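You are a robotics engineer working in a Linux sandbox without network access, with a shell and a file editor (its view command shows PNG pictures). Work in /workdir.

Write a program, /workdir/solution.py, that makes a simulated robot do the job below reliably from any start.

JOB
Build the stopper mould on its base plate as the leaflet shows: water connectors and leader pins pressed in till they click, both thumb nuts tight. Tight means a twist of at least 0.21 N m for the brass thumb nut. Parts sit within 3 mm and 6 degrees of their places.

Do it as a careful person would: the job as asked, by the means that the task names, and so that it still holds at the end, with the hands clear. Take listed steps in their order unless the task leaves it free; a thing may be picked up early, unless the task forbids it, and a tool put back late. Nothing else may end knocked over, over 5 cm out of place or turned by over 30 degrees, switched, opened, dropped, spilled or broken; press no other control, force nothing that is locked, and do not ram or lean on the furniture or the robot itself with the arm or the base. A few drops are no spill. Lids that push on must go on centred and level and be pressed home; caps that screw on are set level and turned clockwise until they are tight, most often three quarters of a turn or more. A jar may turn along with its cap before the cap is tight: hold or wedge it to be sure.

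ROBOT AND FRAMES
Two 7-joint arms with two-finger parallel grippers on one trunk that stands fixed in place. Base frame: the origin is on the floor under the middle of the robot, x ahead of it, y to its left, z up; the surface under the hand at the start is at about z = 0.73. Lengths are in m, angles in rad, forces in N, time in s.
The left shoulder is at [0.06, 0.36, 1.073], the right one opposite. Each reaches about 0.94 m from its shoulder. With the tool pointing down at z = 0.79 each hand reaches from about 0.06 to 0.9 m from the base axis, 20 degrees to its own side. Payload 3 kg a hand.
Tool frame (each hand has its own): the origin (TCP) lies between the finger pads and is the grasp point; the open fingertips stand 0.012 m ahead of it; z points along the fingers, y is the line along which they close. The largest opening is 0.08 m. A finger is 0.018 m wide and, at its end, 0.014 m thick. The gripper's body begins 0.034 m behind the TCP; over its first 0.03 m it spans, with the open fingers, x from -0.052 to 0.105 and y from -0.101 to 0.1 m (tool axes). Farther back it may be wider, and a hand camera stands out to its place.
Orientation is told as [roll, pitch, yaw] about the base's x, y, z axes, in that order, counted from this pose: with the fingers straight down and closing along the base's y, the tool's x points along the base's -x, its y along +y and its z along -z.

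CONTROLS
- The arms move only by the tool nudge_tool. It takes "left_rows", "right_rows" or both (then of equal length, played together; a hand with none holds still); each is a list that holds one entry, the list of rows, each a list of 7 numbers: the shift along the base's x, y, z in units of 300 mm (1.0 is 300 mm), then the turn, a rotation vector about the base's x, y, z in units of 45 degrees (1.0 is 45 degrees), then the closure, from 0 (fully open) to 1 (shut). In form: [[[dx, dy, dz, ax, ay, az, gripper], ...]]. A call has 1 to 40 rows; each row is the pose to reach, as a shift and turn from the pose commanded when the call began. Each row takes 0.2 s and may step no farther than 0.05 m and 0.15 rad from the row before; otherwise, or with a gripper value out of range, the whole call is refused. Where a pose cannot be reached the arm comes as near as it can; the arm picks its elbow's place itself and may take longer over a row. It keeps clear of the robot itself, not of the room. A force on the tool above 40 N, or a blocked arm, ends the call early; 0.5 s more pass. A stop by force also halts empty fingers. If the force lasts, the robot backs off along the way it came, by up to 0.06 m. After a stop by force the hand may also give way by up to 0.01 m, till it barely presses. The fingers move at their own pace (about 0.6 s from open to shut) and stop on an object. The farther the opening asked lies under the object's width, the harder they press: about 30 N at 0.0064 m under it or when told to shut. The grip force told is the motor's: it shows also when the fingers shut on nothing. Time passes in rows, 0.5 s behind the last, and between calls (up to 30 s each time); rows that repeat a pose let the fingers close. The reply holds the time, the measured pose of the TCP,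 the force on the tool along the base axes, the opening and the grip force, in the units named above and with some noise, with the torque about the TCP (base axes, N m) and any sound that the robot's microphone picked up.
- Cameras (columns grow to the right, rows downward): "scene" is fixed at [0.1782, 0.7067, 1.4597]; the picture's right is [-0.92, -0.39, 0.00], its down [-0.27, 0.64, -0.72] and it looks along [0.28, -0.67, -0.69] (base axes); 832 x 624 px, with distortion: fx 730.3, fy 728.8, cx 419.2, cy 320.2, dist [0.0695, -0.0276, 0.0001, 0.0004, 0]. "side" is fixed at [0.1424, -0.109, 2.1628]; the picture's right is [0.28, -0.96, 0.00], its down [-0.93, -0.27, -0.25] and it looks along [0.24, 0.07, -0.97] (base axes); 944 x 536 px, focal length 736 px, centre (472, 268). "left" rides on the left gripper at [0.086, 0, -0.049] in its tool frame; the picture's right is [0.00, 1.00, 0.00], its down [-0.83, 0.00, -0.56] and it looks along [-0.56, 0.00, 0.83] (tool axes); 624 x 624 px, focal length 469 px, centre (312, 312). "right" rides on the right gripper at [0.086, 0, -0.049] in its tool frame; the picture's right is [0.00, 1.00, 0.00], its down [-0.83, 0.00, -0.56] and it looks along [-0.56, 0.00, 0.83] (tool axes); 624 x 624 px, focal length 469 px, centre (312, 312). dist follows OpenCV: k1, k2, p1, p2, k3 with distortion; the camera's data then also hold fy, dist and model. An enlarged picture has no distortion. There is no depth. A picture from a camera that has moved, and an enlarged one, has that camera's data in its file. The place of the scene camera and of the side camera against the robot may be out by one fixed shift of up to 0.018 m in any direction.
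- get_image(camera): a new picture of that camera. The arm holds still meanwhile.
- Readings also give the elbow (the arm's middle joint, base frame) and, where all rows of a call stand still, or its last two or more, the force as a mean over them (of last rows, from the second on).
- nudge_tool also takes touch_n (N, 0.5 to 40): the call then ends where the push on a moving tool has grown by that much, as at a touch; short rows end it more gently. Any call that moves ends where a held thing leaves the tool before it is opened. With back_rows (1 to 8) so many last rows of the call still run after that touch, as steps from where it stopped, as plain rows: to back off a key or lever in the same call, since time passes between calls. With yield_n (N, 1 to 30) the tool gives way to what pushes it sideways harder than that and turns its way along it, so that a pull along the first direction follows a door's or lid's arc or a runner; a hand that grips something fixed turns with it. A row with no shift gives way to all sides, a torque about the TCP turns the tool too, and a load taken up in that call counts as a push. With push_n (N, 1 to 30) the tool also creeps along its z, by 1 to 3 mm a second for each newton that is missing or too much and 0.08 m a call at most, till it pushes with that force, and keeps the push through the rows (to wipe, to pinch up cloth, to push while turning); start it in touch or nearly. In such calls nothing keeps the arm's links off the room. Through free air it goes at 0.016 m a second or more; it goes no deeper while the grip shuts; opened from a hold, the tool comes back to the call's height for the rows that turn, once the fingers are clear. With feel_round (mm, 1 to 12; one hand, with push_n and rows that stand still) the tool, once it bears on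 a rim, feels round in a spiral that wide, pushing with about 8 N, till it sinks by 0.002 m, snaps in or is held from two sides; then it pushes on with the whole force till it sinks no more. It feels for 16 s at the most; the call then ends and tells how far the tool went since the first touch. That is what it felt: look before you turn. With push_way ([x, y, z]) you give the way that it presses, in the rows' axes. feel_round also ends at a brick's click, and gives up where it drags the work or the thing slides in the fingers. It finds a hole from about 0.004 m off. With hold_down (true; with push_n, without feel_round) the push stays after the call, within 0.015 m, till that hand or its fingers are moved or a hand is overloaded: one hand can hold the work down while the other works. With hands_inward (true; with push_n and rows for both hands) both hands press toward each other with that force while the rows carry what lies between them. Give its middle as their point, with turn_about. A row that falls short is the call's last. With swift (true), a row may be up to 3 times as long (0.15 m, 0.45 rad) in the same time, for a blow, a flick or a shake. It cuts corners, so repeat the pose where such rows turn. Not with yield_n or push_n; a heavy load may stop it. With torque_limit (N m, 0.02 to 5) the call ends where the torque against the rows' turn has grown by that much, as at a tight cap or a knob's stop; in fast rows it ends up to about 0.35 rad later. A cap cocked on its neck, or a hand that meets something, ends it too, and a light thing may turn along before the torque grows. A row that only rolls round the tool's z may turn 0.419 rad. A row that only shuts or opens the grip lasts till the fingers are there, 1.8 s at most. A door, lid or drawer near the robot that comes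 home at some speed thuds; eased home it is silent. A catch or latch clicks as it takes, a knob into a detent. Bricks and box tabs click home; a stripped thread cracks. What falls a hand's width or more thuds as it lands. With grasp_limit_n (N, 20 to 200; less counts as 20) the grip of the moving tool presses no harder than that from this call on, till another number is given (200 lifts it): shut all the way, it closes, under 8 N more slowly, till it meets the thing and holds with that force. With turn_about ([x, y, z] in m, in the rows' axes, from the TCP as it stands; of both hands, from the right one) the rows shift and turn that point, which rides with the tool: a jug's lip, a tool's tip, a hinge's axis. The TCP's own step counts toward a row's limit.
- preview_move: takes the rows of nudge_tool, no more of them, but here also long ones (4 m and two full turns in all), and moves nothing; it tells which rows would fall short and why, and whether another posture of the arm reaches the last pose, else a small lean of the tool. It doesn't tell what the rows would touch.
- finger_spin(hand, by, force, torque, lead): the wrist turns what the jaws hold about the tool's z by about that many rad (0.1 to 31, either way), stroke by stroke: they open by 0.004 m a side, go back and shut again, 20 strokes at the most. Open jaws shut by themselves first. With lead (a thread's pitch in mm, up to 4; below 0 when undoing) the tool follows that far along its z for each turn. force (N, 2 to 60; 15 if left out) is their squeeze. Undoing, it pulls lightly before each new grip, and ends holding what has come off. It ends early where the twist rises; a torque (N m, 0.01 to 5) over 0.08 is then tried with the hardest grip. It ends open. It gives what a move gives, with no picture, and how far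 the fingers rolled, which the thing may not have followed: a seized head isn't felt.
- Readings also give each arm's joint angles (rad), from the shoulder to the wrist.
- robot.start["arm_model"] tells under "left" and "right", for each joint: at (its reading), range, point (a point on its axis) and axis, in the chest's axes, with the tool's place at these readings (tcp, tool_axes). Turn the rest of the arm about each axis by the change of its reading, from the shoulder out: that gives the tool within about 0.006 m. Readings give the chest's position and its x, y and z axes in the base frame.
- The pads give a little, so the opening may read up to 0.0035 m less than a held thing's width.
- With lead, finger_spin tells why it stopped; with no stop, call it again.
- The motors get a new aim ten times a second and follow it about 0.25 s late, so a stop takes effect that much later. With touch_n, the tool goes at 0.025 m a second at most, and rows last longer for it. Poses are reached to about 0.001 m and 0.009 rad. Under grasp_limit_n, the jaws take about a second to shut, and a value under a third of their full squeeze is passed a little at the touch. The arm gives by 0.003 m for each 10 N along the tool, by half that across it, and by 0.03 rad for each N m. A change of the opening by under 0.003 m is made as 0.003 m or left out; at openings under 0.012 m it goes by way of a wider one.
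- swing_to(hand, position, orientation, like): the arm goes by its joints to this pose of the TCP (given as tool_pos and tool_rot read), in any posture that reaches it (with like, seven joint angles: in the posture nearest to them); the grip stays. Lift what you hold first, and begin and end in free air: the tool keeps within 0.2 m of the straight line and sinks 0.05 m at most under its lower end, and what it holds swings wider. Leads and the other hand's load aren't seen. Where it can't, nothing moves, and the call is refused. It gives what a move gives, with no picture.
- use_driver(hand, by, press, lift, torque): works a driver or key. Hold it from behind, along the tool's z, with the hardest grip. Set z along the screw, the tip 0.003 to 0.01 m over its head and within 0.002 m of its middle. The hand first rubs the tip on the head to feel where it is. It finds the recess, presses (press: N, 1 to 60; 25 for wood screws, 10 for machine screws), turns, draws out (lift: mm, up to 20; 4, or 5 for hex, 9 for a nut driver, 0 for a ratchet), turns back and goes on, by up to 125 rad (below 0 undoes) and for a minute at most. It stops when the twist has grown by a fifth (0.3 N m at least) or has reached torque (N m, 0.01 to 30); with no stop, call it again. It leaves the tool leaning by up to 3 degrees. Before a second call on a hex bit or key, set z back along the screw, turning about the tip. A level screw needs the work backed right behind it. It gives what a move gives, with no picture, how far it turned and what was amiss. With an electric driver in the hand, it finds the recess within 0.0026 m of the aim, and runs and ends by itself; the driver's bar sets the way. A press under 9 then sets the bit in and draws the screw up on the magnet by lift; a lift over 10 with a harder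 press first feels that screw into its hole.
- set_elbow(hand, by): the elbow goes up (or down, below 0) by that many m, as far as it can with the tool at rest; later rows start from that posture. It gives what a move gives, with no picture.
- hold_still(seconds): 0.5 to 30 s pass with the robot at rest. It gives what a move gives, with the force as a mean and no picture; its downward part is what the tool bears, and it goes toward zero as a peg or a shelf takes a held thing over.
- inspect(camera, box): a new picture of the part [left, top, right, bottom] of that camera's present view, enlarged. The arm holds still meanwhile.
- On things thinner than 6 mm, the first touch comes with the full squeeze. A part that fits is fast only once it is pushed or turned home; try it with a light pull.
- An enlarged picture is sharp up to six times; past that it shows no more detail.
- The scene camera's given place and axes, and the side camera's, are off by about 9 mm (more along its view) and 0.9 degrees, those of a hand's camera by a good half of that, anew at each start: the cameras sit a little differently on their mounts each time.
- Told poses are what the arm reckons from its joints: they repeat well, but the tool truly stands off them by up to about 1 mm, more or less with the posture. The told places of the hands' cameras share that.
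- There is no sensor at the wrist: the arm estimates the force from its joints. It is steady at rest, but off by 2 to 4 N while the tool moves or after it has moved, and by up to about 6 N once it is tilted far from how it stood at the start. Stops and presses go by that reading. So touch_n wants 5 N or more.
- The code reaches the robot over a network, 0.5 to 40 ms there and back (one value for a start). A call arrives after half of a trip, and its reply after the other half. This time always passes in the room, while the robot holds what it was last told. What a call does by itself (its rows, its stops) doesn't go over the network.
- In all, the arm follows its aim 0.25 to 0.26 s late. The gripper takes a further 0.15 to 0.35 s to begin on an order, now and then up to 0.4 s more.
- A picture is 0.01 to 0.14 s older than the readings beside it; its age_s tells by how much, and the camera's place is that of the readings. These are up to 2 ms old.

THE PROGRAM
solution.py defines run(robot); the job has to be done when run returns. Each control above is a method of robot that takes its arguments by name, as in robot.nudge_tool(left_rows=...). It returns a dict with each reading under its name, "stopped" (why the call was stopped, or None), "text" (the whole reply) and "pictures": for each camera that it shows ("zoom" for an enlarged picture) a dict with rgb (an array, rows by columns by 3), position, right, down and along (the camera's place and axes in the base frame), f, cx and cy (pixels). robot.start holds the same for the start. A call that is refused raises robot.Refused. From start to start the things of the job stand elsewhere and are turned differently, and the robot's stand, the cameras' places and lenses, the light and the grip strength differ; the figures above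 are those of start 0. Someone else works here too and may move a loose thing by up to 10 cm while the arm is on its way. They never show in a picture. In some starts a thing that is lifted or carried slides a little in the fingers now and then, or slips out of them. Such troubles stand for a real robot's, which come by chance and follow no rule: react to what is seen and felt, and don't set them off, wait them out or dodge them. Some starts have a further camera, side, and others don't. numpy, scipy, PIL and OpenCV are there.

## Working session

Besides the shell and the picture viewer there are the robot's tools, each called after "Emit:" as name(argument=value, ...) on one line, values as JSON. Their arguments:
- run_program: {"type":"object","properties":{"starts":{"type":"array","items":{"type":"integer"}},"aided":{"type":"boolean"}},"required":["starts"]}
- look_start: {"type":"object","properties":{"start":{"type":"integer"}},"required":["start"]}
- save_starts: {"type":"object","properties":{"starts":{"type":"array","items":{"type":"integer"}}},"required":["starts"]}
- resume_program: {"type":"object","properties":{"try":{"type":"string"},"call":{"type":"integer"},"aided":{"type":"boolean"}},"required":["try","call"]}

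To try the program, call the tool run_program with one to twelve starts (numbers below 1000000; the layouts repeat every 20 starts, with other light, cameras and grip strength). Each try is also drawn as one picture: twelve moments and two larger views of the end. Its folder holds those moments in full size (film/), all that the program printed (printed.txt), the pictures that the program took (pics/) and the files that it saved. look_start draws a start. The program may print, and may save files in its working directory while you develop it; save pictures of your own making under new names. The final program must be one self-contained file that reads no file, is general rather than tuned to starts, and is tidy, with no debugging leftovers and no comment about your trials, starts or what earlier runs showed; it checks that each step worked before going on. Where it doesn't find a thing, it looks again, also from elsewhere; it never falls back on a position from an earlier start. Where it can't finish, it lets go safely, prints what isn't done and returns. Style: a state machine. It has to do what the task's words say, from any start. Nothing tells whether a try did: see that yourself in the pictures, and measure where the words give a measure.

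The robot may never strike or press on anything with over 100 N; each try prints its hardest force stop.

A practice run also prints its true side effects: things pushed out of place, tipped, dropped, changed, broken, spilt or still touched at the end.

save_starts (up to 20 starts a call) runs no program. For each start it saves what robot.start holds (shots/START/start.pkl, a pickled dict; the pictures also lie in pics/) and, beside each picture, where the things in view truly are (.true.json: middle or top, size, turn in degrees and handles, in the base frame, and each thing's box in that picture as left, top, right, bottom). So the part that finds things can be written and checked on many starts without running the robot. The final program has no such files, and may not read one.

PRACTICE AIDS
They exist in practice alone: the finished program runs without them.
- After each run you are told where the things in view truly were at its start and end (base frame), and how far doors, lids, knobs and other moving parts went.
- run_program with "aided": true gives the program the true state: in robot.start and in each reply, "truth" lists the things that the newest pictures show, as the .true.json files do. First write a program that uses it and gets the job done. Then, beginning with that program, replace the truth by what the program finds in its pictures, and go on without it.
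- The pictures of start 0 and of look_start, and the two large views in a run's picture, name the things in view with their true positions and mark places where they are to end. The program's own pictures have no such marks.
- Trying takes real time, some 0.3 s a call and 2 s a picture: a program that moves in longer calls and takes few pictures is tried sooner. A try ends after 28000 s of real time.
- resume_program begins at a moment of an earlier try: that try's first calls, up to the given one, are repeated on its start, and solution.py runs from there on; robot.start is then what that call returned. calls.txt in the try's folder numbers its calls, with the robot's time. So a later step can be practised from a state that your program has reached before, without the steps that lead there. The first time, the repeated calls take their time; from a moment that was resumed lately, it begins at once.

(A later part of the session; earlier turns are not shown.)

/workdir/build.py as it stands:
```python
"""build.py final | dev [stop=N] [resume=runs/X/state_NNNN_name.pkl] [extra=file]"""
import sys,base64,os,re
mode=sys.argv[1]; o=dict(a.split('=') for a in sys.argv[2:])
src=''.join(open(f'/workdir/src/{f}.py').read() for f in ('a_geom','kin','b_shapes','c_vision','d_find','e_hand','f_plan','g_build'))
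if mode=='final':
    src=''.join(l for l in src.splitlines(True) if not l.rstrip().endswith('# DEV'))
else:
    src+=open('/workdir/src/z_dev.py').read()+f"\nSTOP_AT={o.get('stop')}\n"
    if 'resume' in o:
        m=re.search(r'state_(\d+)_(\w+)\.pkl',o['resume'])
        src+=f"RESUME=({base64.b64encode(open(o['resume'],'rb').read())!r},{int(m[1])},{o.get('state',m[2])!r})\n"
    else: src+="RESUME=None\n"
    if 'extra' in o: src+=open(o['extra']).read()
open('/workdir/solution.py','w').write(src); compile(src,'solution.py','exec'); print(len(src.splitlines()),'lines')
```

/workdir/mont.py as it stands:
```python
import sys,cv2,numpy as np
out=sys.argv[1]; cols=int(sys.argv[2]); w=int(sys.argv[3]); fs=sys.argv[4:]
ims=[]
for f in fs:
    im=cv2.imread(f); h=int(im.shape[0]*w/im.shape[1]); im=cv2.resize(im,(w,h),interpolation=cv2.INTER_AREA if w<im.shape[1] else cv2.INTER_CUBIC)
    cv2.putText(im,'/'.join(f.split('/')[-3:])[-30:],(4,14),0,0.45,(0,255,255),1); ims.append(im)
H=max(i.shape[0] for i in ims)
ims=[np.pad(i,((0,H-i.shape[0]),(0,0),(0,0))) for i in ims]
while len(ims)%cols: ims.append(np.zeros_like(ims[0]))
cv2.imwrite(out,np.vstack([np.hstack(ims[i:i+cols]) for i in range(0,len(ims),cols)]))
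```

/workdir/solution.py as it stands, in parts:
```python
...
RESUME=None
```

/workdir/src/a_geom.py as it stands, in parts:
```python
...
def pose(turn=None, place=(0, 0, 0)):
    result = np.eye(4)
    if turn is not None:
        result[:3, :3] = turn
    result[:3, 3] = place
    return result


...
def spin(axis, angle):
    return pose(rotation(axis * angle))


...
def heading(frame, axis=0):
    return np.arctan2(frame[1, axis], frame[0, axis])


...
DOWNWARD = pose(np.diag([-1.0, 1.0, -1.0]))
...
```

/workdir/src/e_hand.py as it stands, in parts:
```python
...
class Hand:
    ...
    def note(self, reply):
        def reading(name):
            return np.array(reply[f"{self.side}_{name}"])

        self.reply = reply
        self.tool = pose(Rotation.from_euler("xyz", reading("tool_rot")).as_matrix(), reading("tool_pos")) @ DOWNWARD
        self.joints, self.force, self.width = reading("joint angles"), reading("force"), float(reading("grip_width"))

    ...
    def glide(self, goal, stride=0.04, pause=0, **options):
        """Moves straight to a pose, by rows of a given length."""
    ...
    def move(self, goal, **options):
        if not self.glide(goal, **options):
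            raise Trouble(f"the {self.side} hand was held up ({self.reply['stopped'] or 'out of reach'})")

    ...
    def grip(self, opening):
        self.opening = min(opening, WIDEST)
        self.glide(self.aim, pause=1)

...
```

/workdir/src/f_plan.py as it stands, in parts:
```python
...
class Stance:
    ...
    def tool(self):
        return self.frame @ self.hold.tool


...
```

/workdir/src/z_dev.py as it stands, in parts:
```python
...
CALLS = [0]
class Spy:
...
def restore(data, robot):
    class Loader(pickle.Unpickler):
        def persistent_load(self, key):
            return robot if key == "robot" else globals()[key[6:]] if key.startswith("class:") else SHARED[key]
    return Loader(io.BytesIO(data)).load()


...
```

View /workdir/runs/011_start3/film.png

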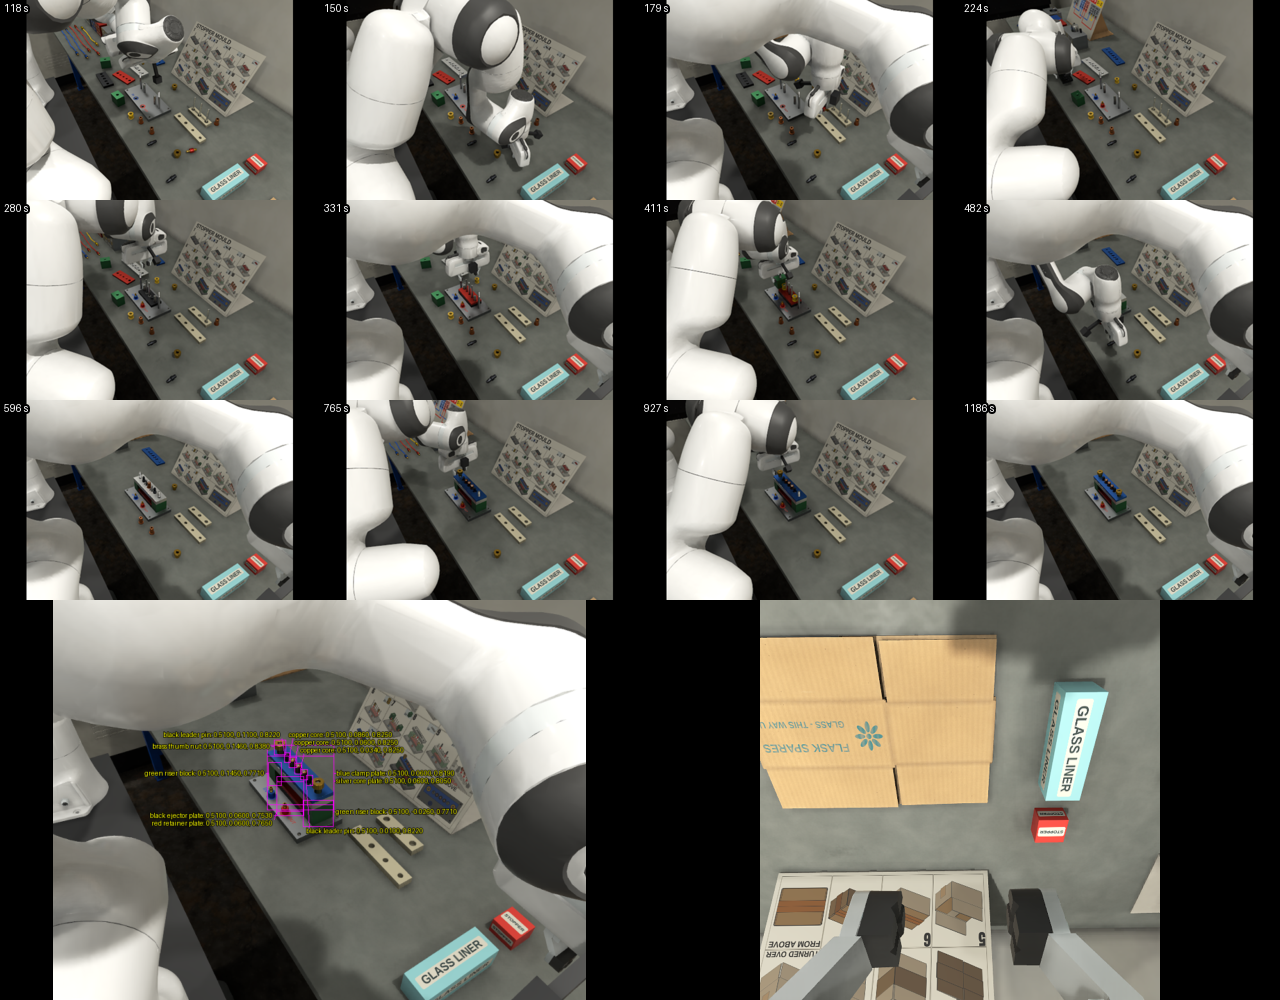

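```bash
cd /workdir && sed -i "s/and \"joints allow\" not in k}/and \"joints allow\" not in k and \"stops so far\" not in k}/" src/z_dev.py && sed -e "s/{'stops so far': '1, the hardest at 40 N'}//; s/'stops so far': '1, the hardest at 40 N', //" runs/011_start3/printed.txt | grep -v -E "(nudge_tool|swing_to) (left|right) \{\} z=\S+ F=\[[^]]*\] w=\S+ g=\S+ *$" | cut -c1-200 | sed 's/np.float64//; s/the force on the tool changed by as much as was asked; the c/TOUCH/' | head -230
```

```text
  - #97 recover
  - #99 search
base [510.63  59.85 744.87] 90.10690350080772 clutter 7851
rb:0.91 bcp:0.91 scp:0.90 rb:0.88 rrp:0.88 bep:0.85 rs:0.86 rs:0.85 tn:0.83 cc:0.83 ep:0.00 ep:0.00 ep:0.00 lr:0.85 pr:0.92 cc:0.82 cc:0.76 tn:0.85 lp:0.73 lp:0.73 rc:0.71
== #104 take 1 red connector left>right aside=False
    #108 take: score 0.94 moved [-0.32  1.69  0.  ] turn 0.0
    #110 t=174 nudge_tool left {'touch_n': 8} z=0.743 F=[-1.3, -0.7, -0.5] w=0.026 g=0.1  
  - #112 hand_over
    #117 held: score 0.69 shift [ 0.27  1.12 -0.78] turn [-0.03 -0.65  0.15]
    #119 t=189 nudge_tool right {'touch_n': 8} z=1.0192 F=[-3.4, -4.7, 1.2] w=0.021 g=0.1  
  - #122 insert
    #126 held: score 0.69 shift [-0.7   0.45  1.2 ] turn [ 0.06 -0.25 -0.  ]
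    #126 base: support ((0.8670621009466132), 271) shift [-0.61 -0.46  0.38]
    #128 t=202 nudge_tool right {'touch_n': 10} z=0.7799 F=[0.2, 0.0, 1.5] w=0.0076 g=29.0 TOUCH 
short 3.9
  - #128 press
    #129 t=205 nudge_tool right {'push_n': 28} z=0.7753 F=[-7.2, -5.7, 26.8] w=0.0076 g=28.9  {'heard': 'snap'}
  - #131 check
    #132 check: support ((0.8515354948277538), 109) shift [-0.34  0.34 -1.  ]
== #132 take 2 black ejector plate right>right aside=False
    #136 take: score 0.84 moved [ 0.65 -0.24  0.  ] turn 0.0
    #138 t=220 nudge_tool right {'touch_n': 8} z=0.7452 F=[-1.1, -0.3, 1.5] w=0.0638 g=0.0  
  - #140 insert
    #144 held: score 0.77 shift [ 0.5   0.87 -0.27] turn [ 0.13 -0.34  0.01]
    #144 base: support ((0.7287876344217531), 226) shift [-0.65 -0.57  0.25]
    #146 t=231 nudge_tool right {'touch_n': 10} z=0.8031 F=[-1.3, -1.4, -0.4] w=0.0558 g=29.6  
short 0.2
  - #146 lay
  - #148 check
    #149 check: support ((0.941781926464242), 280) shift [-0.49 -0.72  0.45]
== #149 take 3 ejector pin right>right aside=False
    #153 take: score 0.82 moved [-0.21  1.03  0.  ] turn 0.0
    #155 t=243 nudge_tool right {'touch_n': 8} z=0.8163 F=[-0.1, -1.3, 1.2] w=0.0156 g=0.0  
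  - #157 insert
    #161 held: score 0.75 shift [ 0.45 -0.46 -0.09] turn [ 0.15  0.39 -0.  ]
    #161 base: support ((0.8638167516701313), 696) shift [ 0.06 -0.69 -0.  ]
    #163 t=254 nudge_tool right {'touch_n': 10} z=0.8348 F=[-1.3, -2.4, 3.9] w=0.0073 g=29.0  
short -0.4
  - #163 lay
  - #165 check
    #166 check: support ((0.8291980184433208), 149) shift [-0.26  0.25 -0.72]
== #166 take 4 ejector pin right>right aside=False
    #170 take: score 0.87 moved [-0.    1.07  0.  ] turn 0.0
    #172 t=265 nudge_tool right {'touch_n': 8} z=0.8158 F=[-1.4, -1.9, 1.7] w=0.0163 g=0.0  
  - #174 insert
    #178 held: score 0.54 shift [ 0.43  0.22 -0.47] turn [-0.03  0.52  0.  ]
    #178 base: support ((0.8479151365875568), 791) shift [-0.15 -0.58  0.2 ]
    #180 t=275 nudge_tool right {'touch_n': 10} z=0.8346 F=[-2.7, 0.1, 2.4] w=0.0073 g=29.0  
short -0.1
  - #180 lay
  - #182 check
    #183 check: support ((0.8104770091626059), 99) shift [ 0.21 -0.48 -0.03]
== #183 take 5 ejector pin right>right aside=False
    #187 take: score 0.89 moved [-0.03  1.08  0.  ] turn 0.0
    #189 t=286 nudge_tool right {'touch_n': 8} z=0.8159 F=[-0.9, -0.7, 1.0] w=0.0163 g=0.1  
  - #191 insert
    #195 held: score 0.73 shift [ 0.09  0.14 -0.16] turn [ 0.13  0.64 -0.  ]
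    #195 base: support ((0.873743209317265), 734) shift [-0.25 -0.26  0.08]
    #197 t=297 nudge_tool right {'touch_n': 10} z=0.8348 F=[0.4, 0.6, 4.0] w=0.0073 g=29.0  
short -0.2
  - #197 lay
  - #199 check
    #200 check: support ((0.7686070154282528), 149) shift [-0.5   0.17 -0.41]
== #200 take 6 red retainer plate left>left aside=False
    #205 take: score 0.96 moved [0.18 0.01 0.  ] turn 0.1
    #207 t=313 nudge_tool left {'touch_n': 8} z=0.7431 F=[-1.4, -1.9, 0.7] w=0.0636 g=0.0  
  - #209 insert
    #213 held: score 0.85 shift [0.08 1.05 0.07] turn [ 0.31 -0.36  0.13]
    #213 base: support ((0.7809814694156424), 248) shift [-0.45  0.11 -0.43]
    #215 t=328 nudge_tool left {'touch_n': 10} z=0.8111 F=[-0.8, -1.3, 0.0] w=0.0556 g=28.8  
short -0.1
  - #215 lay
  - #217 check
    #218 check: support ((0.9239881076065637), 218) shift [-0.36  0.   -0.39]
== #218 take 7 return spring left>left aside=False
    #222 take: score 0.93 moved [0.13 0.27 0.  ] turn 0.0
    #224 t=341 nudge_tool left {'touch_n': 8} z=0.7566 F=[-2.9, 0.0, 0.7] w=0.0327 g=0.0  
  - #226 insert
    #230 held: score 0.73 shift [ 1.59  0.25 -0.86] turn [0.08 0.3  0.  ]
    #230 base: support ((0.7918307398890456), 722) shift [-0.19  0.46  0.35]
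    #232 t=351 nudge_tool left {'touch_n': 10} z=0.8099 F=[-1.2, 0.3, 0.1] w=0.0232 g=28.8  
short 0.0
  - #232 lay
  - #234 check
    #235 check: support ((0.8009730736323167), 264) shift [-0.02  0.62  0.45]
== #235 take 8 return spring right>right aside=False
    #240 take: score 0.89 moved [-0.23  0.14  0.  ] turn 0.0
    #242 t=368 nudge_tool right {'touch_n': 8} z=0.7566 F=[-1.9, -1.4, 0.6] w=0.0333 g=0.1  
  - #244 insert
    #248 held: score 0.71 shift [ 0.05 -0.12 -0.86] turn [ 0.1   0.21 -0.  ]
    #248 base: support ((0.8064387102462789), 635) shift [-0.38 -0.3   0.75]
    #250 t=379 nudge_tool right {'touch_n': 10} z=0.8101 F=[-1.1, -0.8, 1.0] w=0.0241 g=29.2  
short -0.4
  - #250 lay
  - #252 check
    #253 check: support ((0.8173719987386064), 185) shift [-0.25 -0.99  0.74]
== #253 take 9 riser block right>right aside=False
    #257 take: score 0.96 moved [ 0.61 -0.87  0.  ] turn 0.1
    #259 t=394 nudge_tool right {'touch_n': 8} z=0.7781 F=[-2.6, -2.4, 0.4] w=0.0642 g=0.1  
  - #261 insert
    #265 held: score 0.90 shift [-0.42 -0.24 -0.28] turn [ 0.13 -0.15 -0.02]
    #265 base: support ((0.891120066208184), 581) shift [ 0.37 -0.4   0.12]
    #267 t=411 nudge_tool right {'touch_n': 10} z=0.8162 F=[-2.6, -0.1, -0.8] w=0.0559 g=29.5  
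short 0.5
  - #267 lay
  - #269 check
    #270 check: support ((0.7089335658968426), 113) shift [ 0.25 -0.47 -0.34]
== #270 take 10 riser block left>left aside=False
    #275 take: score 0.97 moved [0.45 0.19 0.  ] turn 0.2
    #277 t=429 nudge_tool left {'touch_n': 8} z=0.778 F=[-1.0, -0.6, -0.2] w=0.0643 g=0.1  
  - #279 insert
    #283 held: score 0.90 shift [-0.94 -0.05  0.33] turn [ 0.13 -0.3   0.  ]
    #283 base: support ((0.9092815221642261), 581) shift [-0.5   0.02 -0.3 ]
    #285 t=446 nudge_tool left {'touch_n': 10} z=0.817 F=[-2.9, -1.3, -1.2] w=0.0559 g=28.9  
short 0.7
  - #285 lay
  - #287 check
    #288 check: support ((0.9468720144361321), 111) shift [-0.25  0.33 -1.31]
== #288 take 11 silver core plate left>left aside=False
    #292 take: score 0.92 moved [0.58 0.14 0.  ] turn 0.0
    #294 t=457 nudge_tool left {'touch_n': 8} z=0.7444 F=[0.7, -2.1, 0.2] w=0.0639 g=0.1  
  - #296 insert
    #300 held: score 0.77 shift [-0.46  0.13  0.07] turn [ 0.15 -0.14  0.12]
    #300 base: support ((0.0), 0) shift [0. 0. 0.]
    #302 t=472 nudge_tool left {'touch_n': 10} z=0.8106 F=[-3.0, -0.2, 0.9] w=0.0559 g=29.1  
short 0.0
  - #302 lay
  - #304 check
    #305 check: support ((0.8552811661790192), 313) shift [-0.08 -0.09 -0.8 ]
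== #305 take 12 leader pin left>right aside=False
    #309 take: score 0.82 moved [-0.37  1.65  0.  ] turn 0.0
    #311 t=485 nudge_tool left {'touch_n': 8} z=0.7426 F=[-0.5, -0.6, -0.4] w=0.0238 g=0.1  
  - #313 hand_over
    #318 held: score 0.54 shift [-0.4  -0.01 -0.04] turn [-0.   -0.63  0.23]
    #320 t=501 nudge_tool right {'touch_n': 8} z=1.0182 F=[-2.1, -4.8, 0.5] w=0.0238 g=0.1  
  - #323 insert
    #327 held: score 0.62 shift [-0.58  0.03  0.46] turn [-0.1  -0.72 -0.  ]
    #327 base: support ((0.8238518077111956), 525) shift [-0.25  0.   -0.6 ]
    #329 t=514 nudge_tool right {'touch_n': 10} z=0.843 F=[-1.0, -0.9, 0.6] w=0.0109 g=28.9 TOUCH 
short 5.7
  - #329 press
    #330 t=515 nudge_tool right {'push_n': 28} z=0.8363 F=[-0.7, -0.9, 1.5] w=0.0109 g=28.9 the force on the tool passed its limit at 40 N (the readings {'heard': 'snap', 'stops so far': '1, the harde
  - #332 check
    #333 check: support ((0.7416501796696328), 136) shift [0.03 0.04 1.42]
== #333 take 13 leader pin left>right aside=False
    #338 take: score 0.87 moved [-0.17  0.73  0.  ] turn 0.0
    #340 t=533 nudge_tool left {'touch_n': 8} z=0.7429 F=[-0.8, -0.8, 1.9] w=0.0236 g=0.1  
  - #342 hand_over
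    #347 held: score 0.56 shift [-0.27  0.13  0.33] turn [-0.   -0.79  0.14]
    #349 t=546 nudge_tool right {'touch_n': 8} z=1.0181 F=[-1.5, -2.2, -0.2] w=0.024 g=0.1  
  - #352 insert
    #356 held: score 0.62 shift [-0.37  0.24 -0.11] turn [-0.22 -0.63 -0.  ]
    #356 base: support ((0.8146182280910913), 721) shift [-0.01 -0.09 -0.04]
    #358 t=559 nudge_tool right {'touch_n': 10} z=0.8423 F=[-0.8, 2.4, 0.6] w=0.0109 g=29.3 TOUCH 
short 5.2
  - #358 press
    #359 t=562 nudge_tool right {'push_n': 28} z=0.8359 F=[-7.2, -6.3, 28.1] w=0.0111 g=28.9  {'heard': 'snap', 'stops so far': '1, the hardest at 40 N'}
  - #361 check
    #362 check: support ((0.7477933646367799), 142) shift [ 0.35 -0.25  0.88]
== #362 take 14 copper core right>right aside=False
    #366 take: score 0.88 moved [-0.45  0.07  0.  ] turn 0.0
    #368 t=575 nudge_tool right {'touch_n': 8} z=0.7593 F=[-0.7, -1.8, 1.6] w=0.024 g=0.0  
  - #370 insert
    #374 held: score 0.85 shift [ 0.32 -0.12 -0.73] turn [ 0.13 -1.26  0.  ]
    #374 base: support ((0.8290989471054689), 728) shift [ 0.15 -0.16 -0.18]
    #376 t=588 nudge_tool right {'touch_n': 10} z=0.8371 F=[-3.9, -1.4, 6.1] w=0.0159 g=28.6  
short 0.8
  - #376 lay
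  - #378 check
    #379 check: support ((0.9029676713562866), 156) shift [ 0.62 -0.65  0.4 ]
== #379 take 15 copper core left>left aside=False
    #384 take: score 0.93 moved [-0.14  1.15  0.  ] turn 0.0
    #386 t=604 nudge_tool left {'touch_n': 8} z=0.7583 F=[-1.2, 1.5, 1.7] w=0.0246 g=0.0  
  - #388 insert
    #392 held: score 0.78 shift [-0.12  0.82 -0.28] turn [-0.17 -1.37 -0.  ]
    #392 base: support ((0.7119315372223529), 867) shift [-0.25  0.83  0.56]
    #394 t=616 nudge_tool left {'touch_n': 10} z=0.8367 F=[-1.6, 0.0, 3.9] w=0.015 g=28.5  
short -0.1
  - #394 lay
  - #396 check
    #397 check: support ((0.9101973898668226), 98) shift [-0.21  0.96 -0.68]
== #397 take 16 copper core right>right aside=False
    #402 take: score 0.88 moved [-0.03  0.42  0.  ] turn 0.0
    #404 t=632 nudge_tool right {'touch_n': 8} z=0.7589 F=[-2.4, -0.5, 0.1] w=0.0238 g=0.0  
  - #406 insert
    #410 held: score 0.83 shift [ 0.22 -0.27 -0.66] turn [ 0.4  -1.39  0.01]
    #410 base: support ((0.8005135063473637), 800) shift [-0.   -0.38  0.08]
    #412 t=644 nudge_tool right {'touch_n': 10} z=0.837 F=[-2.7, -2.2, 4.9] w=0.0149 g=29.2  
short 0.7
  - #412 lay
  - #414 check
    #415 check: support ((0.9059950532973022), 143) shift [ 0.25 -1.    0.28]
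== #415 take 17 blue clamp plate left>left aside=False
    #420 take: score 0.96 moved [0.26 0.04 0.  ] turn 0.1
    #422 t=660 nudge_tool left {'touch_n': 8} z=0.7432 F=[-1.7, -0.5, 0.9] w=0.064 g=0.1  
  - #424 insert
    #428 held: score 0.80 shift [-0.38  0.18 -0.26] turn [ 0.15 -0.28 -0.03]
    #428 base: support ((0.0), 0) shift [0. 0. 0.]
    #430 t=675 nudge_tool left {'touch_n': 10} z=0.827 F=[-1.6, -0.6, 2.4] w=0.0558 g=29.6  
short 0.2
  - #430 lay
  - #432 check
    #433 check: support ((0.9727462767648892), 281) shift [ 0.1   0.03 -0.58]
== #433 take 18 thumb nut right>right aside=False
    #438 take: score 0.86 moved [0.24 0.02 0.  ] turn 0.0
    #440 t=690 nudge_tool right {'touch_n': 8} z=0.7602 F=[0.1, -0.9, 1.1] w=0.0358 g=0.1  
  - #442 insert
    #446 held: score 0.73 shift [ 0.68 -0.7  -0.69] turn [ 0.12 -0.09 -0.  ]
    #446 base: support ((0.8735251355183512), 457) shift [ 0.48 -0.46  0.07]
    #448 t=702 nudge_tool right {'touch_n': 10} z=0.8633 F=[-1.8, -0.7, 0.5] w=0.0274 g=29.1 TOUCH 
short 9.8
  - #448 screw
    #449 t=765 finger_spin right {'by': 20, 'torque': 0.3} z=0.8589 F=[-1.7, -0.6, 0.8] w=0.0428 g=0.0  {'fingers rolled': 18.675, 'strokes': 7}
    #450 t=827 finger_spin right {'by': 20, 'torque': 0.3} z=0.857 F=[-2.8, -2.1, 1.3] w=0.0418 g=0.1  {'fingers rolled': 15.708, 'strokes': 6}
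    #451 t=876 finger_spin right {'by': 20, 'torque': 0.3} z=0.8562 F=[-1.6, -1.7, -0.1] w=0.0418 g=0.0 the twist at the wrist rose to the torque asked for {'fingers rolled': 6.929, 'strokes': 5}
    #452 t=927 finger_spin right {'by': 20, 'torque': 0.3} z=0.8571 F=[0.0, 0.3, 1.0] w=0.0418 g=0.0 the twist at the wrist rose to the torque asked for {'fingers rolled': 8.814, 'strokes': 6}
  - #454 check
    #455 check: support ((0.8004944016959278), 172) shift [ 0.2  -1.    1.12]
== #455 take 19 thumb nut left>left aside=False
    #459 take: score 0.88 moved [0.19 1.23 0.  ] turn 0.0
    #461 t=943 nudge_tool left {'touch_n': 8} z=0.7602 F=[-0.4, -1.9, 1.1] w=0.0358 g=0.1  
  - #463 insert
    #467 held: score 0.71 shift [0.29 0.54 0.3 ] turn [ 0.06 -0.1   0.  ]
    #467 base: support ((0.8563080869814576), 452) shift [-0.42  0.47 -0.34]
    #469 t=954 nudge_tool left {'touch_n': 10} z=0.8634 F=[0.3, -1.9, 0.7] w=0.0271 g=29.0 TOUCH 
short 9.2
  - #469 screw
    #470 t=1018 finger_spin left {'by': 20, 'torque': 0.3} z=0.8605 F=[-1.6, -1.1, 0.8] w=0.0429 g=0.1  {'fingers rolled': 18.675, 'strokes': 7}
    #471 t=1081 finger_spin left {'by': 20, 'torque': 0.3} z=0.8569 F=[-0.8, -0.6, 0.2] w=0.0418 g=0.1  {'fingers rolled': 15.708, 'strokes': 6}
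    #472 t=1143 finger_spin left {'by': 20, 'torque': 0.3} z=0.859 F=[0.2, -0.5, 0.3] w=0.0415 g=0.0 the twist at the wrist rose to the torque asked for {'fingers rolled': 10.891, 'strokes': 6}
```

```bash
cd /workdir && ls runs/011_start3 | grep -v -E "^(state|dev)_" ; grep -E "^ *(44[89]|45[0-4]|329|330|331)\b" runs/011_start3/calls.txt | cut -c1-400; ls runs/011_start3/pics | tail -5
```

```text
calls.txt
film
film.png
pics
printed.txt
solution.py
329 513.5 s nudge_tool
330 515.1 s nudge_tool
331 516.2 s nudge_tool
448 701.8 s nudge_tool
449 765.0 s finger_spin
450 827.1 s finger_spin
451 876.2 s finger_spin
452 927.2 s finger_spin
453 928.6 s nudge_tool
454 930.9 s nudge_tool
513_left.png
521_left.json
521_left.png
533_left.json
533_left.png
```

```bash
cd /workdir && cat > /tmp/x.py <<'EOF'

def run(robot):
    spy = Spy(robot)
    CALLS[0] = RESUME[1]
    b = restore(base64.b64decode(RESUME[0]), spy)
    h = b.carrier
    for i in range(3):
        r = spy.finger_spin(hand=h.side, by=31, force=15, torque=0.3, lead=1.5)
        print(r["text"][:300].split("time_s")[0], "|", r["text"].split("chest axes")[-1][-500:], r[h.side+"_torque"], r[h.side+"_tool_pos"], r[h.side+"_tool_rot"])
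        h.note(r)
        if r["stopped"]: break
    h.aim = h.tool
    h.opening = h.width
    h.grip(0)
    for k in range(3):
        r = spy.hold_still(seconds=0.5); print("rest", r[h.side+"_torque"], r[h.side+"_force"], r[h.side+"_joint angles"])
    for k in range(10):
        h.glide(h.aim @ spin(Z, 0.012), pause=2)
        print(k, h.reply[h.side+"_torque"], h.reply[h.side+"_tool_rot"], heading(h.aim @ DOWNWARD))
    for k in range(4):
        h.glide(h.aim @ spin(Z, 0.05), pause=2)
        print(k, h.reply[h.side+"_torque"], h.reply[h.side+"_tool_rot"], heading(h.aim @ DOWNWARD))
EOF
python3 build.py dev resume=runs/011_start3/state_0448_screw.pkl extra=/tmp/x.py
```

```text
1728 lines
```

Emit:
resume_program(try="011_start3", call=448)

```text
start 3: the program ran to its end; ended at 873 s after 21 calls; force stops 1, the hardest at 40 N; side effects: md nut0 is still touched; picture: runs/012_start3/film.png
truly, at the start (base frame, m): black ejector plate middle [0.384, 0.329, 0.737], turned -92.0 degrees; red retainer plate middle [0.481, 0.297, 0.735], turned 105.0 degrees; silver core plate middle [0.576, 0.347, 0.739], turned -86.0 degrees; blue clamp plate middle [0.736, 0.406, 0.735], turned -93.0 degrees; ejector pin middle [0.64, -0.117, 0.779], turned -90.0 degrees; copper core middle [0.402, -0.049, 0.747], turned -162.0 degrees; ejector pin middle [0.64, -0.162, 0.779], turned -90.0 degrees; copper core middle [0.678, -0.232, 0.747], turned 46.0 degrees; ejector pin middle [0.64, -0.207, 0.779], turned -90.0 degrees; copper core middle [0.413, -0.124, 0.747], turned -166.0 degrees; yellow return spring middle [0.617, 0.165, 0.742], turned 94.0 degrees; green riser block middle [0.445, 0.456, 0.755], turned -108.0 degrees; yellow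 return spring middle [0.379, 0.004, 0.742], turned -170.0 degrees; green riser block middle [0.374, 0.127, 0.755], turned 6.0 degrees; black leader pin middle [0.362, -0.342, 0.738], turned -175.0 degrees; brass thumb nut middle [0.662, 0.065, 0.744], turned -167.0 degrees
truly, at the end (base frame, m): black ejector plate middle [0.51, 0.06, 0.753], turned -90.0 degrees; red retainer plate middle [0.51, 0.06, 0.765], turned 90.0 degrees; silver core plate middle [0.51, 0.06, 0.805], turned -90.0 degrees; blue clamp plate middle [0.511, 0.06, 0.819], turned -90.0 degrees; ejector pin middle [0.51, 0.06, 0.798], turned -70.0 degrees; copper core middle [0.51, 0.034, 0.825], turned -112.0 degrees; ejector pin middle [0.51, 0.086, 0.798], turned -71.0 degrees; copper core middle [0.51, 0.06, 0.825], turned 137.0 degrees; ejector pin middle [0.51, 0.034, 0.798], turned -71.0 degrees; copper core middle [0.51, 0.086, 0.825], turned -137.0 degrees; yellow return spring middle [0.51, 0.11, 0.783], turned 39.0 degrees; green riser block middle [0.51, -0.026, 0.771], turned -90.0 degrees; yellow return spring middle [0.51, 0.01, 0.783], turned 180.0 degrees; green riser block middle [0.51, 0.146, 0.771], turned -90.0 degrees; black leader pin middle [0.51, 0.01, 0.822], turned 94.0 degrees; brass thumb nut middle [0.51, 0.146, 0.839], turned -113.0 degrees
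    #449 t=771 finger_spin right {'by': 31, 'torque': 0.3} z=0.8593 F=[0.0, -1.1, 1.4] w=0.0428 g=0.1  {'fingers rolled': 18.675, 'strokes': 7}
 | : [[1.0, 0.0, 0.0], [0.0, 1.0, 0.0], [0.0, 0.0, 1.0]]
stops so far: 1, the hardest at 40 N
fingers rolled: 18.675
strokes: 7 [0.31, 0.22, 0.11] [0.5106, 0.1461, 0.8593] [0.0, 0.016, -1.409]
    #450 t=830 finger_spin right {'by': 31, 'torque': 0.3} z=0.8613 F=[-0.5, -0.2, 1.6] w=0.0627 g=0.1  {'fingers rolled': 12.566, 'strokes': 5}
 | : [[1.0, 0.0, 0.0], [0.0, 1.0, 0.0], [0.0, 0.0, 1.0]]
stops so far: 1, the hardest at 40 N
fingers rolled: 12.566
strokes: 5 [0.0, -0.03, 0.09] [0.5105, 0.146, 0.8613] [0.002, 0.019, -1.421]
    #451 t=853 finger_spin right {'by': 31, 'torque': 0.3} z=0.857 F=[-0.6, -1.4, 1.4] w=0.0 g=0.1 the grip shut on nothing {'fingers rolled': 0.0, 'strokes': 0}
 | : [[1.0, 0.0, 0.0], [0.0, 1.0, 0.0], [0.0, 0.0, 1.0]]
stops so far: 1, the hardest at 40 N
fingers rolled: 0.0
strokes: 0
stopped: the grip shut on nothing [0.08, 0.05, 0.14] [0.4886, 0.15, 0.857] [-0.007, 0.042, -0.185]
rest [0.07, 0.05, 0.15] [-0.6, -1.4, 1.4] [0.927, 0.634, -0.068, 1.721, 0.099, 0.817, 0.986]
rest [0.07, 0.04, 0.15] [-0.6, -1.4, 1.3] [0.927, 0.634, -0.068, 1.721, 0.099, 0.817, 0.986]
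rest [0.07, 0.04, 0.15] [-0.6, -1.4, 1.3] [0.927, 0.634, -0.068, 1.721, 0.099, 0.817, 0.986]
0 [-0.08, -0.12, 0.26] [-0.007, 0.042, -0.194] -0.19701025414199974
1 [-0.05, 0.11, 0.13] [-0.007, 0.042, -0.208] -0.20902041758154724
2 [-0.06, 0.24, 0.06] [-0.007, 0.042, -0.216] -0.22103048445843987
3 [-0.03, 0.16, 0.01] [-0.007, 0.042, -0.231] -0.23304044896837386
4 [-0.1, -0.05, -0.01] [-0.007, 0.042, -0.24] -0.24505030536630115
5 [-0.09, -0.01, 0.0] [-0.007, 0.042, -0.255] -0.2570600479697519
6 [-0.07, -0.12, 0.04] [-0.007, 0.042, -0.264] -0.2690696711621199
7 [-0.09, -0.14, -0.05] [-0.007, 0.042, -0.278] -0.28107916939590927
8 [0.11, -0.1, -0.11] [-0.007, 0.042, -0.293] -0.2930885371959411
9 [0.03, 0.06, 0.04] [-0.016, 0.044, -0.302] -0.30509776916251696
0 [0.09, -0.1, -0.05] [-0.016, 0.038, -0.354] -0.3551346573137869
1 [-0.26, 0.01, 0.02] [-0.016, 0.04, -0.405] -0.40516872802490583
2 [-0.04, 0.05, 0.04] [-0.016, 0.033, -0.454] -0.455199640793168
3 [-0.01, 0.17, 0.18] [-0.019, 0.037, -0.505] -0.5052270867915042
```

```bash
cd /workdir && cat > /tmp/x.py <<'EOF'

def run(robot):
    spy = Spy(robot)
    CALLS[0] = RESUME[1]
    b = restore(base64.b64decode(RESUME[0]), spy)
    h = b.carrier
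    def nut():
        r = spy.get_image(camera=h.side)
        print("   truth", [{k: v for k, v in t.items() if k in ("middle", "turn", "turn_deg")} if 0 else str(t)[:170] for t in r.get("truth", []) if "nut" in str(t)])
    nut()
    at = h.aim.copy(); at[2, 3] = b.site.base[2, 3] + 0.0985 + 0.012
    h.grip(0.036)
    h.move(at)
    for i, (by, tq) in enumerate([(12, .3), (12, .3), (12, .3), (12, .3), (3, .3), (3, 0.45), (3, 0.7), (3, 1.5)]):
        r = spy.finger_spin(hand=h.side, by=by, force=15, torque=tq, lead=0.01)
        print(r[h.side+"_torque"], r[h.side+"_tool_pos"], r[h.side+"_tool_rot"])
        h.note(r); h.aim = h.tool; h.opening = h.width
        h.move(pose(h.tool[:3, :3], at[:3, 3]))
        nut()
EOF
python3 build.py dev resume=runs/011_start3/state_0448_screw.pkl extra=/tmp/x.py
```

```text
1725 lines
```

Emit:
resume_program(try="011_start3", call=448, aided=true)

```text
start 3: the program ran to its end; ended at 1113 s after 27 calls; force stops 0; side effects: none; picture: runs/013_start3/film.png
truly, at the start (base frame, m): black ejector plate middle [0.384, 0.329, 0.737], turned -92.0 degrees; red retainer plate middle [0.481, 0.297, 0.735], turned 105.0 degrees; silver core plate middle [0.576, 0.347, 0.739], turned -86.0 degrees; blue clamp plate middle [0.736, 0.406, 0.735], turned -93.0 degrees; ejector pin middle [0.64, -0.117, 0.779], turned -90.0 degrees; copper core middle [0.402, -0.049, 0.747], turned -162.0 degrees; ejector pin middle [0.64, -0.162, 0.779], turned -90.0 degrees; copper core middle [0.678, -0.232, 0.747], turned 46.0 degrees; ejector pin middle [0.64, -0.207, 0.779], turned -90.0 degrees; copper core middle [0.413, -0.124, 0.747], turned -166.0 degrees; yellow return spring middle [0.617, 0.165,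 0.742], turned 94.0 degrees; green riser block middle [0.445, 0.456, 0.755], turned -108.0 degrees; yellow return spring middle [0.379, 0.004, 0.742], turned -170.0 degrees; green riser block middle [0.374, 0.127, 0.755], turned 6.0 degrees; black leader pin middle [0.362, -0.342, 0.738], turned -175.0 degrees; brass thumb nut middle [0.662, 0.065, 0.744], turned -167.0 degrees
truly, at the end (base frame, m): black ejector plate middle [0.51, 0.06, 0.753], turned -90.0 degrees; red retainer plate middle [0.51, 0.06, 0.765], turned 90.0 degrees; silver core plate middle [0.51, 0.06, 0.805], turned -90.0 degrees; blue clamp plate middle [0.511, 0.06, 0.819], turned -90.0 degrees; copper core middle [0.51, 0.034, 0.825], turned -112.0 degrees; copper core middle [0.51, 0.06, 0.825], turned 137.0 degrees; copper core middle [0.51, 0.086, 0.825], turned -137.0 degrees; green riser block middle [0.51, -0.026, 0.771], turned -90.0 degrees; green riser block middle [0.511, 0.146, 0.771], turned -90.0 degrees; black leader pin middle [0.51, 0.01, 0.822], turned 94.0 degrees; brass thumb nut middle [0.51, 0.146, 0.838], turned -133.0 degrees; black leader pin middle [0.514, 0.111, 0.831], turned 81.0 degrees; brass thumb nut middle [0.436, -0.275, 0.744], turned 45.0 degrees; blue water connector middle [0.452, 0.094, 0.755], turned -108.0 degrees; red water connector middle [0.452, 0.026, 0.754], turned 50.0 degrees; mould leaflet middle [0.83, -0.013, 0.863], turned -89.0 degrees
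0428 g=0.1  {'fingers rolled': 6.877, 'strokes': 7}
[-0.19, -0.1, 0.08] [0.5105, 0.1456, 0.853] [0.0, 0.011, -1.423]
   truth ["{'name': 'brass thumb nut', 'centre': [0.51, 0.146, 0.84], 'size': [0.028, 0.028, 0.028], 'yaw': -52.0, 'tilt': 0, 'foot_top_z': [0.826, 0.854]}", "{'name': 'brass thumb nut', 'centre': [0.436, -0.275, 0.744], 'size': [0.028, 0.028, 0.028], 'yaw': 45.0, 'tilt': 0, 'foot_top_z': [0.73, 0.758]}"]
    #464 t=1016 finger_spin right {'by': 3, 'torque': 0.3} z=0.8544 F=[0.5, -0.2, 1.2] w=0.0429 g=0.1  {'fingers rolled': 3.002, 'strokes': 5}
[0.09, 0.16, 0.09] [0.5108, 0.1455, 0.8544] [0.012, 0.014, -0.469]
   truth ["{'name': 'brass thumb nut', 'centre': [0.51, 0.146, 0.839], 'size': [0.028, 0.028, 0.028], 'yaw': 137.0, 'tilt': 0, 'foot_top_z': [0.825, 0.853]}", "{'name': 'brass thumb nut', 'centre': [0.436, -0.275, 0.744], 'size': [0.028, 0.028, 0.028], 'yaw': 45.0, 'tilt': 0, 'foot_top_z': [0.73, 0.758]}"]
    #467 t=1048 finger_spin right {'by': 3, 'torque': 0.45} z=0.8543 F=[-1.5, -0.1, 1.0] w=0.0415 g=0.0  {'fingers rolled': 3.002, 'strokes': 4}
[0.12, -0.07, -0.04] [0.5112, 0.1452, 0.8543] [0.016, 0.028, -0.534]
   truth ["{'name': 'brass thumb nut', 'centre': [0.51, 0.146, 0.838], 'size': [0.028, 0.028, 0.028], 'yaw': -36.0, 'tilt': 0, 'foot_top_z': [0.824, 0.852]}", "{'name': 'brass thumb nut', 'centre': [0.436, -0.275, 0.744], 'size': [0.028, 0.028, 0.028], 'yaw': 45.0, 'tilt': 0, 'foot_top_z': [0.73, 0.758]}"]
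    #470 t=1080 finger_spin right {'by': 3, 'torque': 0.7} z=0.8554 F=[0.5, -0.2, -1.2] w=0.0433 g=0.0  {'fingers rolled': 3.002, 'strokes': 4}
[-0.06, 0.1, 0.07] [0.5112, 0.1454, 0.8554] [0.009, 0.031, -0.583]
   truth ["{'name': 'brass thumb nut', 'centre': [0.51, 0.146, 0.838], 'size': [0.028, 0.028, 0.028], 'yaw': -132.0, 'tilt': 0, 'foot_top_z': [0.824, 0.852]}", "{'name': 'brass thumb nut', 'centre': [0.436, -0.275, 0.744], 'size': [0.028, 0.028, 0.028], 'yaw': 45.0, 'tilt': 0, 'foot_top_z': [0.73, 0.758]}"]
    #473 t=1112 finger_spin right {'by': 3, 'torque': 1.5} z=0.8582 F=[0.5, 0.3, -0.8] w=0.0424 g=0.1  {'fingers rolled': 3.002, 'strokes': 4}
[0.0, 0.03, 0.25] [0.5119, 0.146, 0.8582] [0.014, 0.05, -0.621]
   truth ["{'name': 'brass thumb nut', 'centre': [0.51, 0.146, 0.838], 'size': [0.028, 0.028, 0.028], 'yaw': -133.0, 'tilt': 0, 'foot_top_z': [0.824, 0.852]}", "{'name': 'brass thumb nut', 'centre': [0.436, -0.275, 0.744], 'size': [0.028, 0.028, 0.028], 'yaw': 45.0, 'tilt': 0, 'foot_top_z': [0.73, 0.758]}"]
```

```bash
cd /workdir && cut -c1-175 runs/013_start3/printed.txt | head -20; ls runs/013_start3/pics | grep png | tr '\n' ' '; python3 mont.py v/m1.png 4 400 $(ls runs/013_start3/pics/*right.png | tail -8)
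```

```text
   truth ["{'name': 'brass thumb nut', 'centre': [0.51, 0.146, 0.847], 'size': [0.028, 0.028, 0.028], 'yaw': -116.0, 'tilt': 0, 'foot_top_z': [0.833, 0.861]}", "{'name': 'bras
    #452 t=777 finger_spin right {'by': 12, 'torque': 0.3} z=0.8539 F=[-2.5, -0.8, -0.4] w=0.0437 g=0.1  {'fingers rolled': 9.809, 'strokes': 9}
[0.15, -0.19, -0.05] [0.5105, 0.1455, 0.8539] [-0.005, 0.012, -1.396]
   truth ["{'name': 'brass thumb nut', 'centre': [0.51, 0.146, 0.845], 'size': [0.028, 0.028, 0.028], 'yaw': 41.0, 'tilt': 0, 'foot_top_z': [0.831, 0.859]}", "{'name': 'brass 
    #455 t=842 finger_spin right {'by': 12, 'torque': 0.3} z=0.8525 F=[-2.0, -2.2, 1.0] w=0.0437 g=0.1  {'fingers rolled': 6.859, 'strokes': 7}
[0.07, -0.06, 0.03] [0.5104, 0.146, 0.8525] [-0.004, 0.012, -1.405]
   truth ["{'name': 'brass thumb nut', 'centre': [0.51, 0.146, 0.843], 'size': [0.028, 0.028, 0.028], 'yaw': 15.0, 'tilt': 0, 'foot_top_z': [0.829, 0.857]}", "{'name': 'brass 
    #458 t=906 finger_spin right {'by': 12, 'torque': 0.3} z=0.8539 F=[-1.5, 0.2, -0.5] w=0.0428 g=0.0  {'fingers rolled': 6.929, 'strokes': 7}
[-0.16, 0.02, 0.1] [0.5107, 0.1452, 0.8539] [-0.004, 0.007, -1.417]
   truth ["{'name': 'brass thumb nut', 'centre': [0.51, 0.146, 0.841], 'size': [0.028, 0.028, 0.028], 'yaw': -20.0, 'tilt': 0, 'foot_top_z': [0.827, 0.855]}", "{'name': 'brass
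    #461 t=970 finger_spin right {'by': 12, 'torque': 0.3} z=0.853 F=[-3.5, 1.4, -0.2] w=0.0428 g=0.1  {'fingers rolled': 6.877, 'strokes': 7}
[-0.19, -0.1, 0.08] [0.5105, 0.1456, 0.853] [0.0, 0.011, -1.423]
   truth ["{'name': 'brass thumb nut', 'centre': [0.51, 0.146, 0.84], 'size': [0.028, 0.028, 0.028], 'yaw': -52.0, 'tilt': 0, 'foot_top_z': [0.826, 0.854]}", "{'name': 'brass 
    #464 t=1016 finger_spin right {'by': 3, 'torque': 0.3} z=0.8544 F=[0.5, -0.2, 1.2] w=0.0429 g=0.1  {'fingers rolled': 3.002, 'strokes': 5}
[0.09, 0.16, 0.09] [0.5108, 0.1455, 0.8544] [0.012, 0.014, -0.469]
   truth ["{'name': 'brass thumb nut', 'centre': [0.51, 0.146, 0.839], 'size': [0.028, 0.028, 0.028], 'yaw': 137.0, 'tilt': 0, 'foot_top_z': [0.825, 0.853]}", "{'name': 'brass
    #467 t=1048 finger_spin right {'by': 3, 'torque': 0.45} z=0.8543 F=[-1.5, -0.1, 1.0] w=0.0415 g=0.0  {'fingers rolled': 3.002, 'strokes': 4}
[0.12, -0.07, -0.04] [0.5112, 0.1452, 0.8543] [0.016, 0.028, -0.534]
   truth ["{'name': 'brass thumb nut', 'centre': [0.51, 0.146, 0.838], 'size': [0.028, 0.028, 0.028], 'yaw': -36.0, 'tilt': 0, 'foot_top_z': [0.824, 0.852]}", "{'name': 'brass
    #470 t=1080 finger_spin right {'by': 3, 'torque': 0.7} z=0.8554 F=[0.5, -0.2, -1.2] w=0.0433 g=0.0  {'fingers rolled': 3.002, 'strokes': 4}
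502_right.png 508_right.png 512_right.png 516_right.png 520_right.png 523_right.png 527_right.png 530_right.png 534_right.png 
```

View /workdir/v/m1.png

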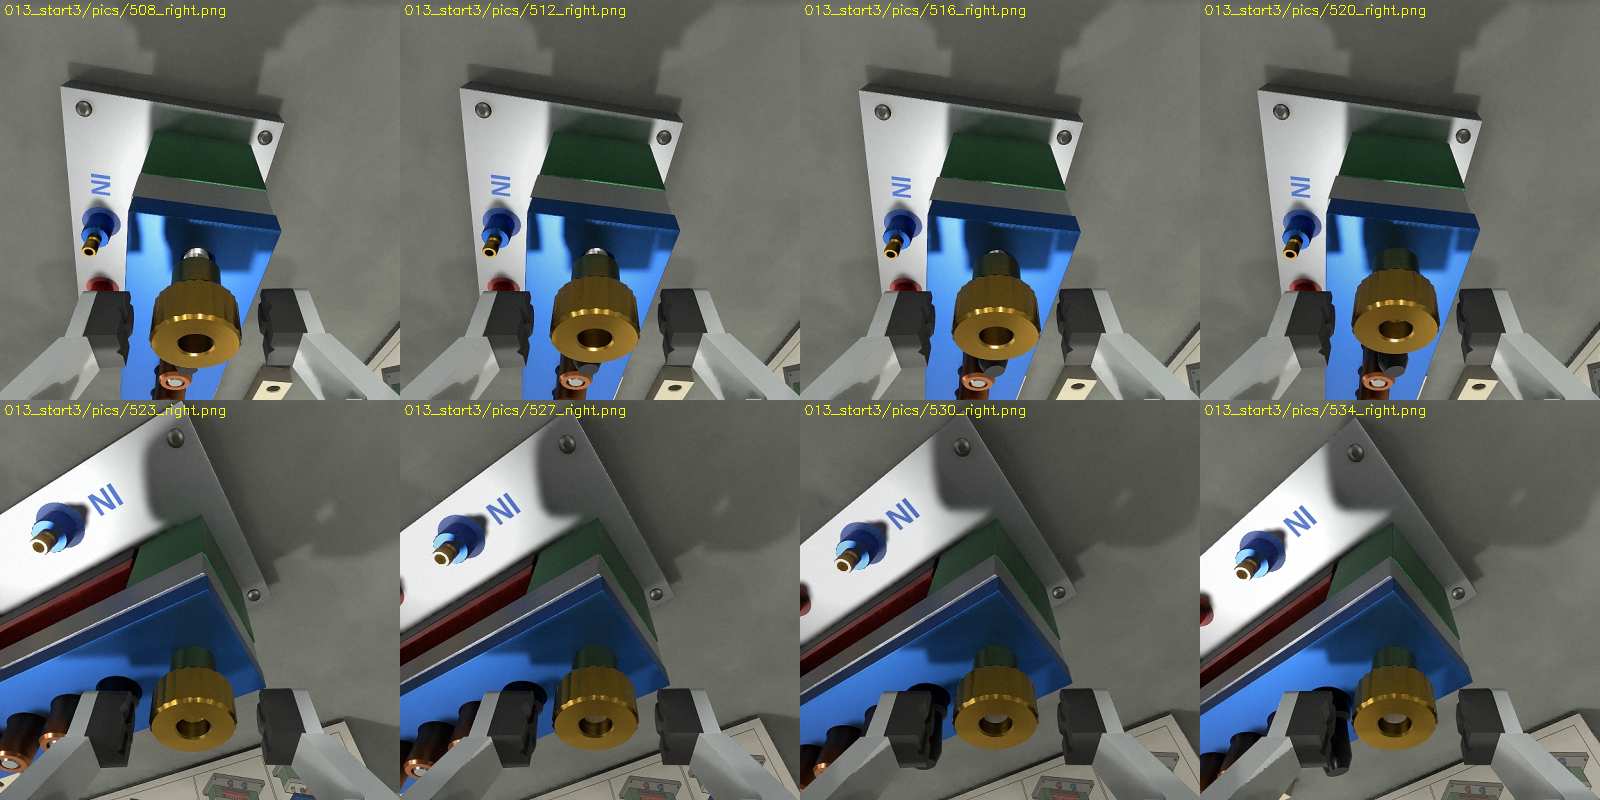

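```bash
cd /workdir && cat > /tmp/x.py <<'EOF'

def run(robot):
    spy = Spy(robot)
    CALLS[0] = RESUME[1]
    b = restore(base64.b64decode(RESUME[0]), spy)
    h = b.carrier
    spy.get_image(camera=h.side)
    at = h.aim.copy(); low = b.site.base[2, 3] + 0.099 + 0.012
    at[2, 3] = h.tool[2, 3]
    h.grip(0.036)
    tight = 0
    for i in range(9):
        h.move(pose(at[:3, :3], at[:3, 3]))
        z0 = h.tool[2, 3]
        r = spy.finger_spin(hand=h.side, by=8, force=15, torque=0.3 + 0.1 * tight, lead=1.5)
        print("   from", z0, r[h.side+"_torque"], r[h.side+"_tool_pos"], r[h.side+"_tool_rot"], r[h.side+"_joint angles"][6])
        h.note(r); h.aim = h.tool; h.opening = h.width
        at[2, 3] = max(at[2, 3] - r["fingers rolled"] / 2 / np.pi * 0.0015, low)
        tight += bool(r["stopped"])
        if i % 2: spy.get_image(camera=h.side)
EOF
python3 build.py dev resume=runs/011_start3/state_0448_screw.pkl extra=/tmp/x.py
```

```text
1726 lines
```

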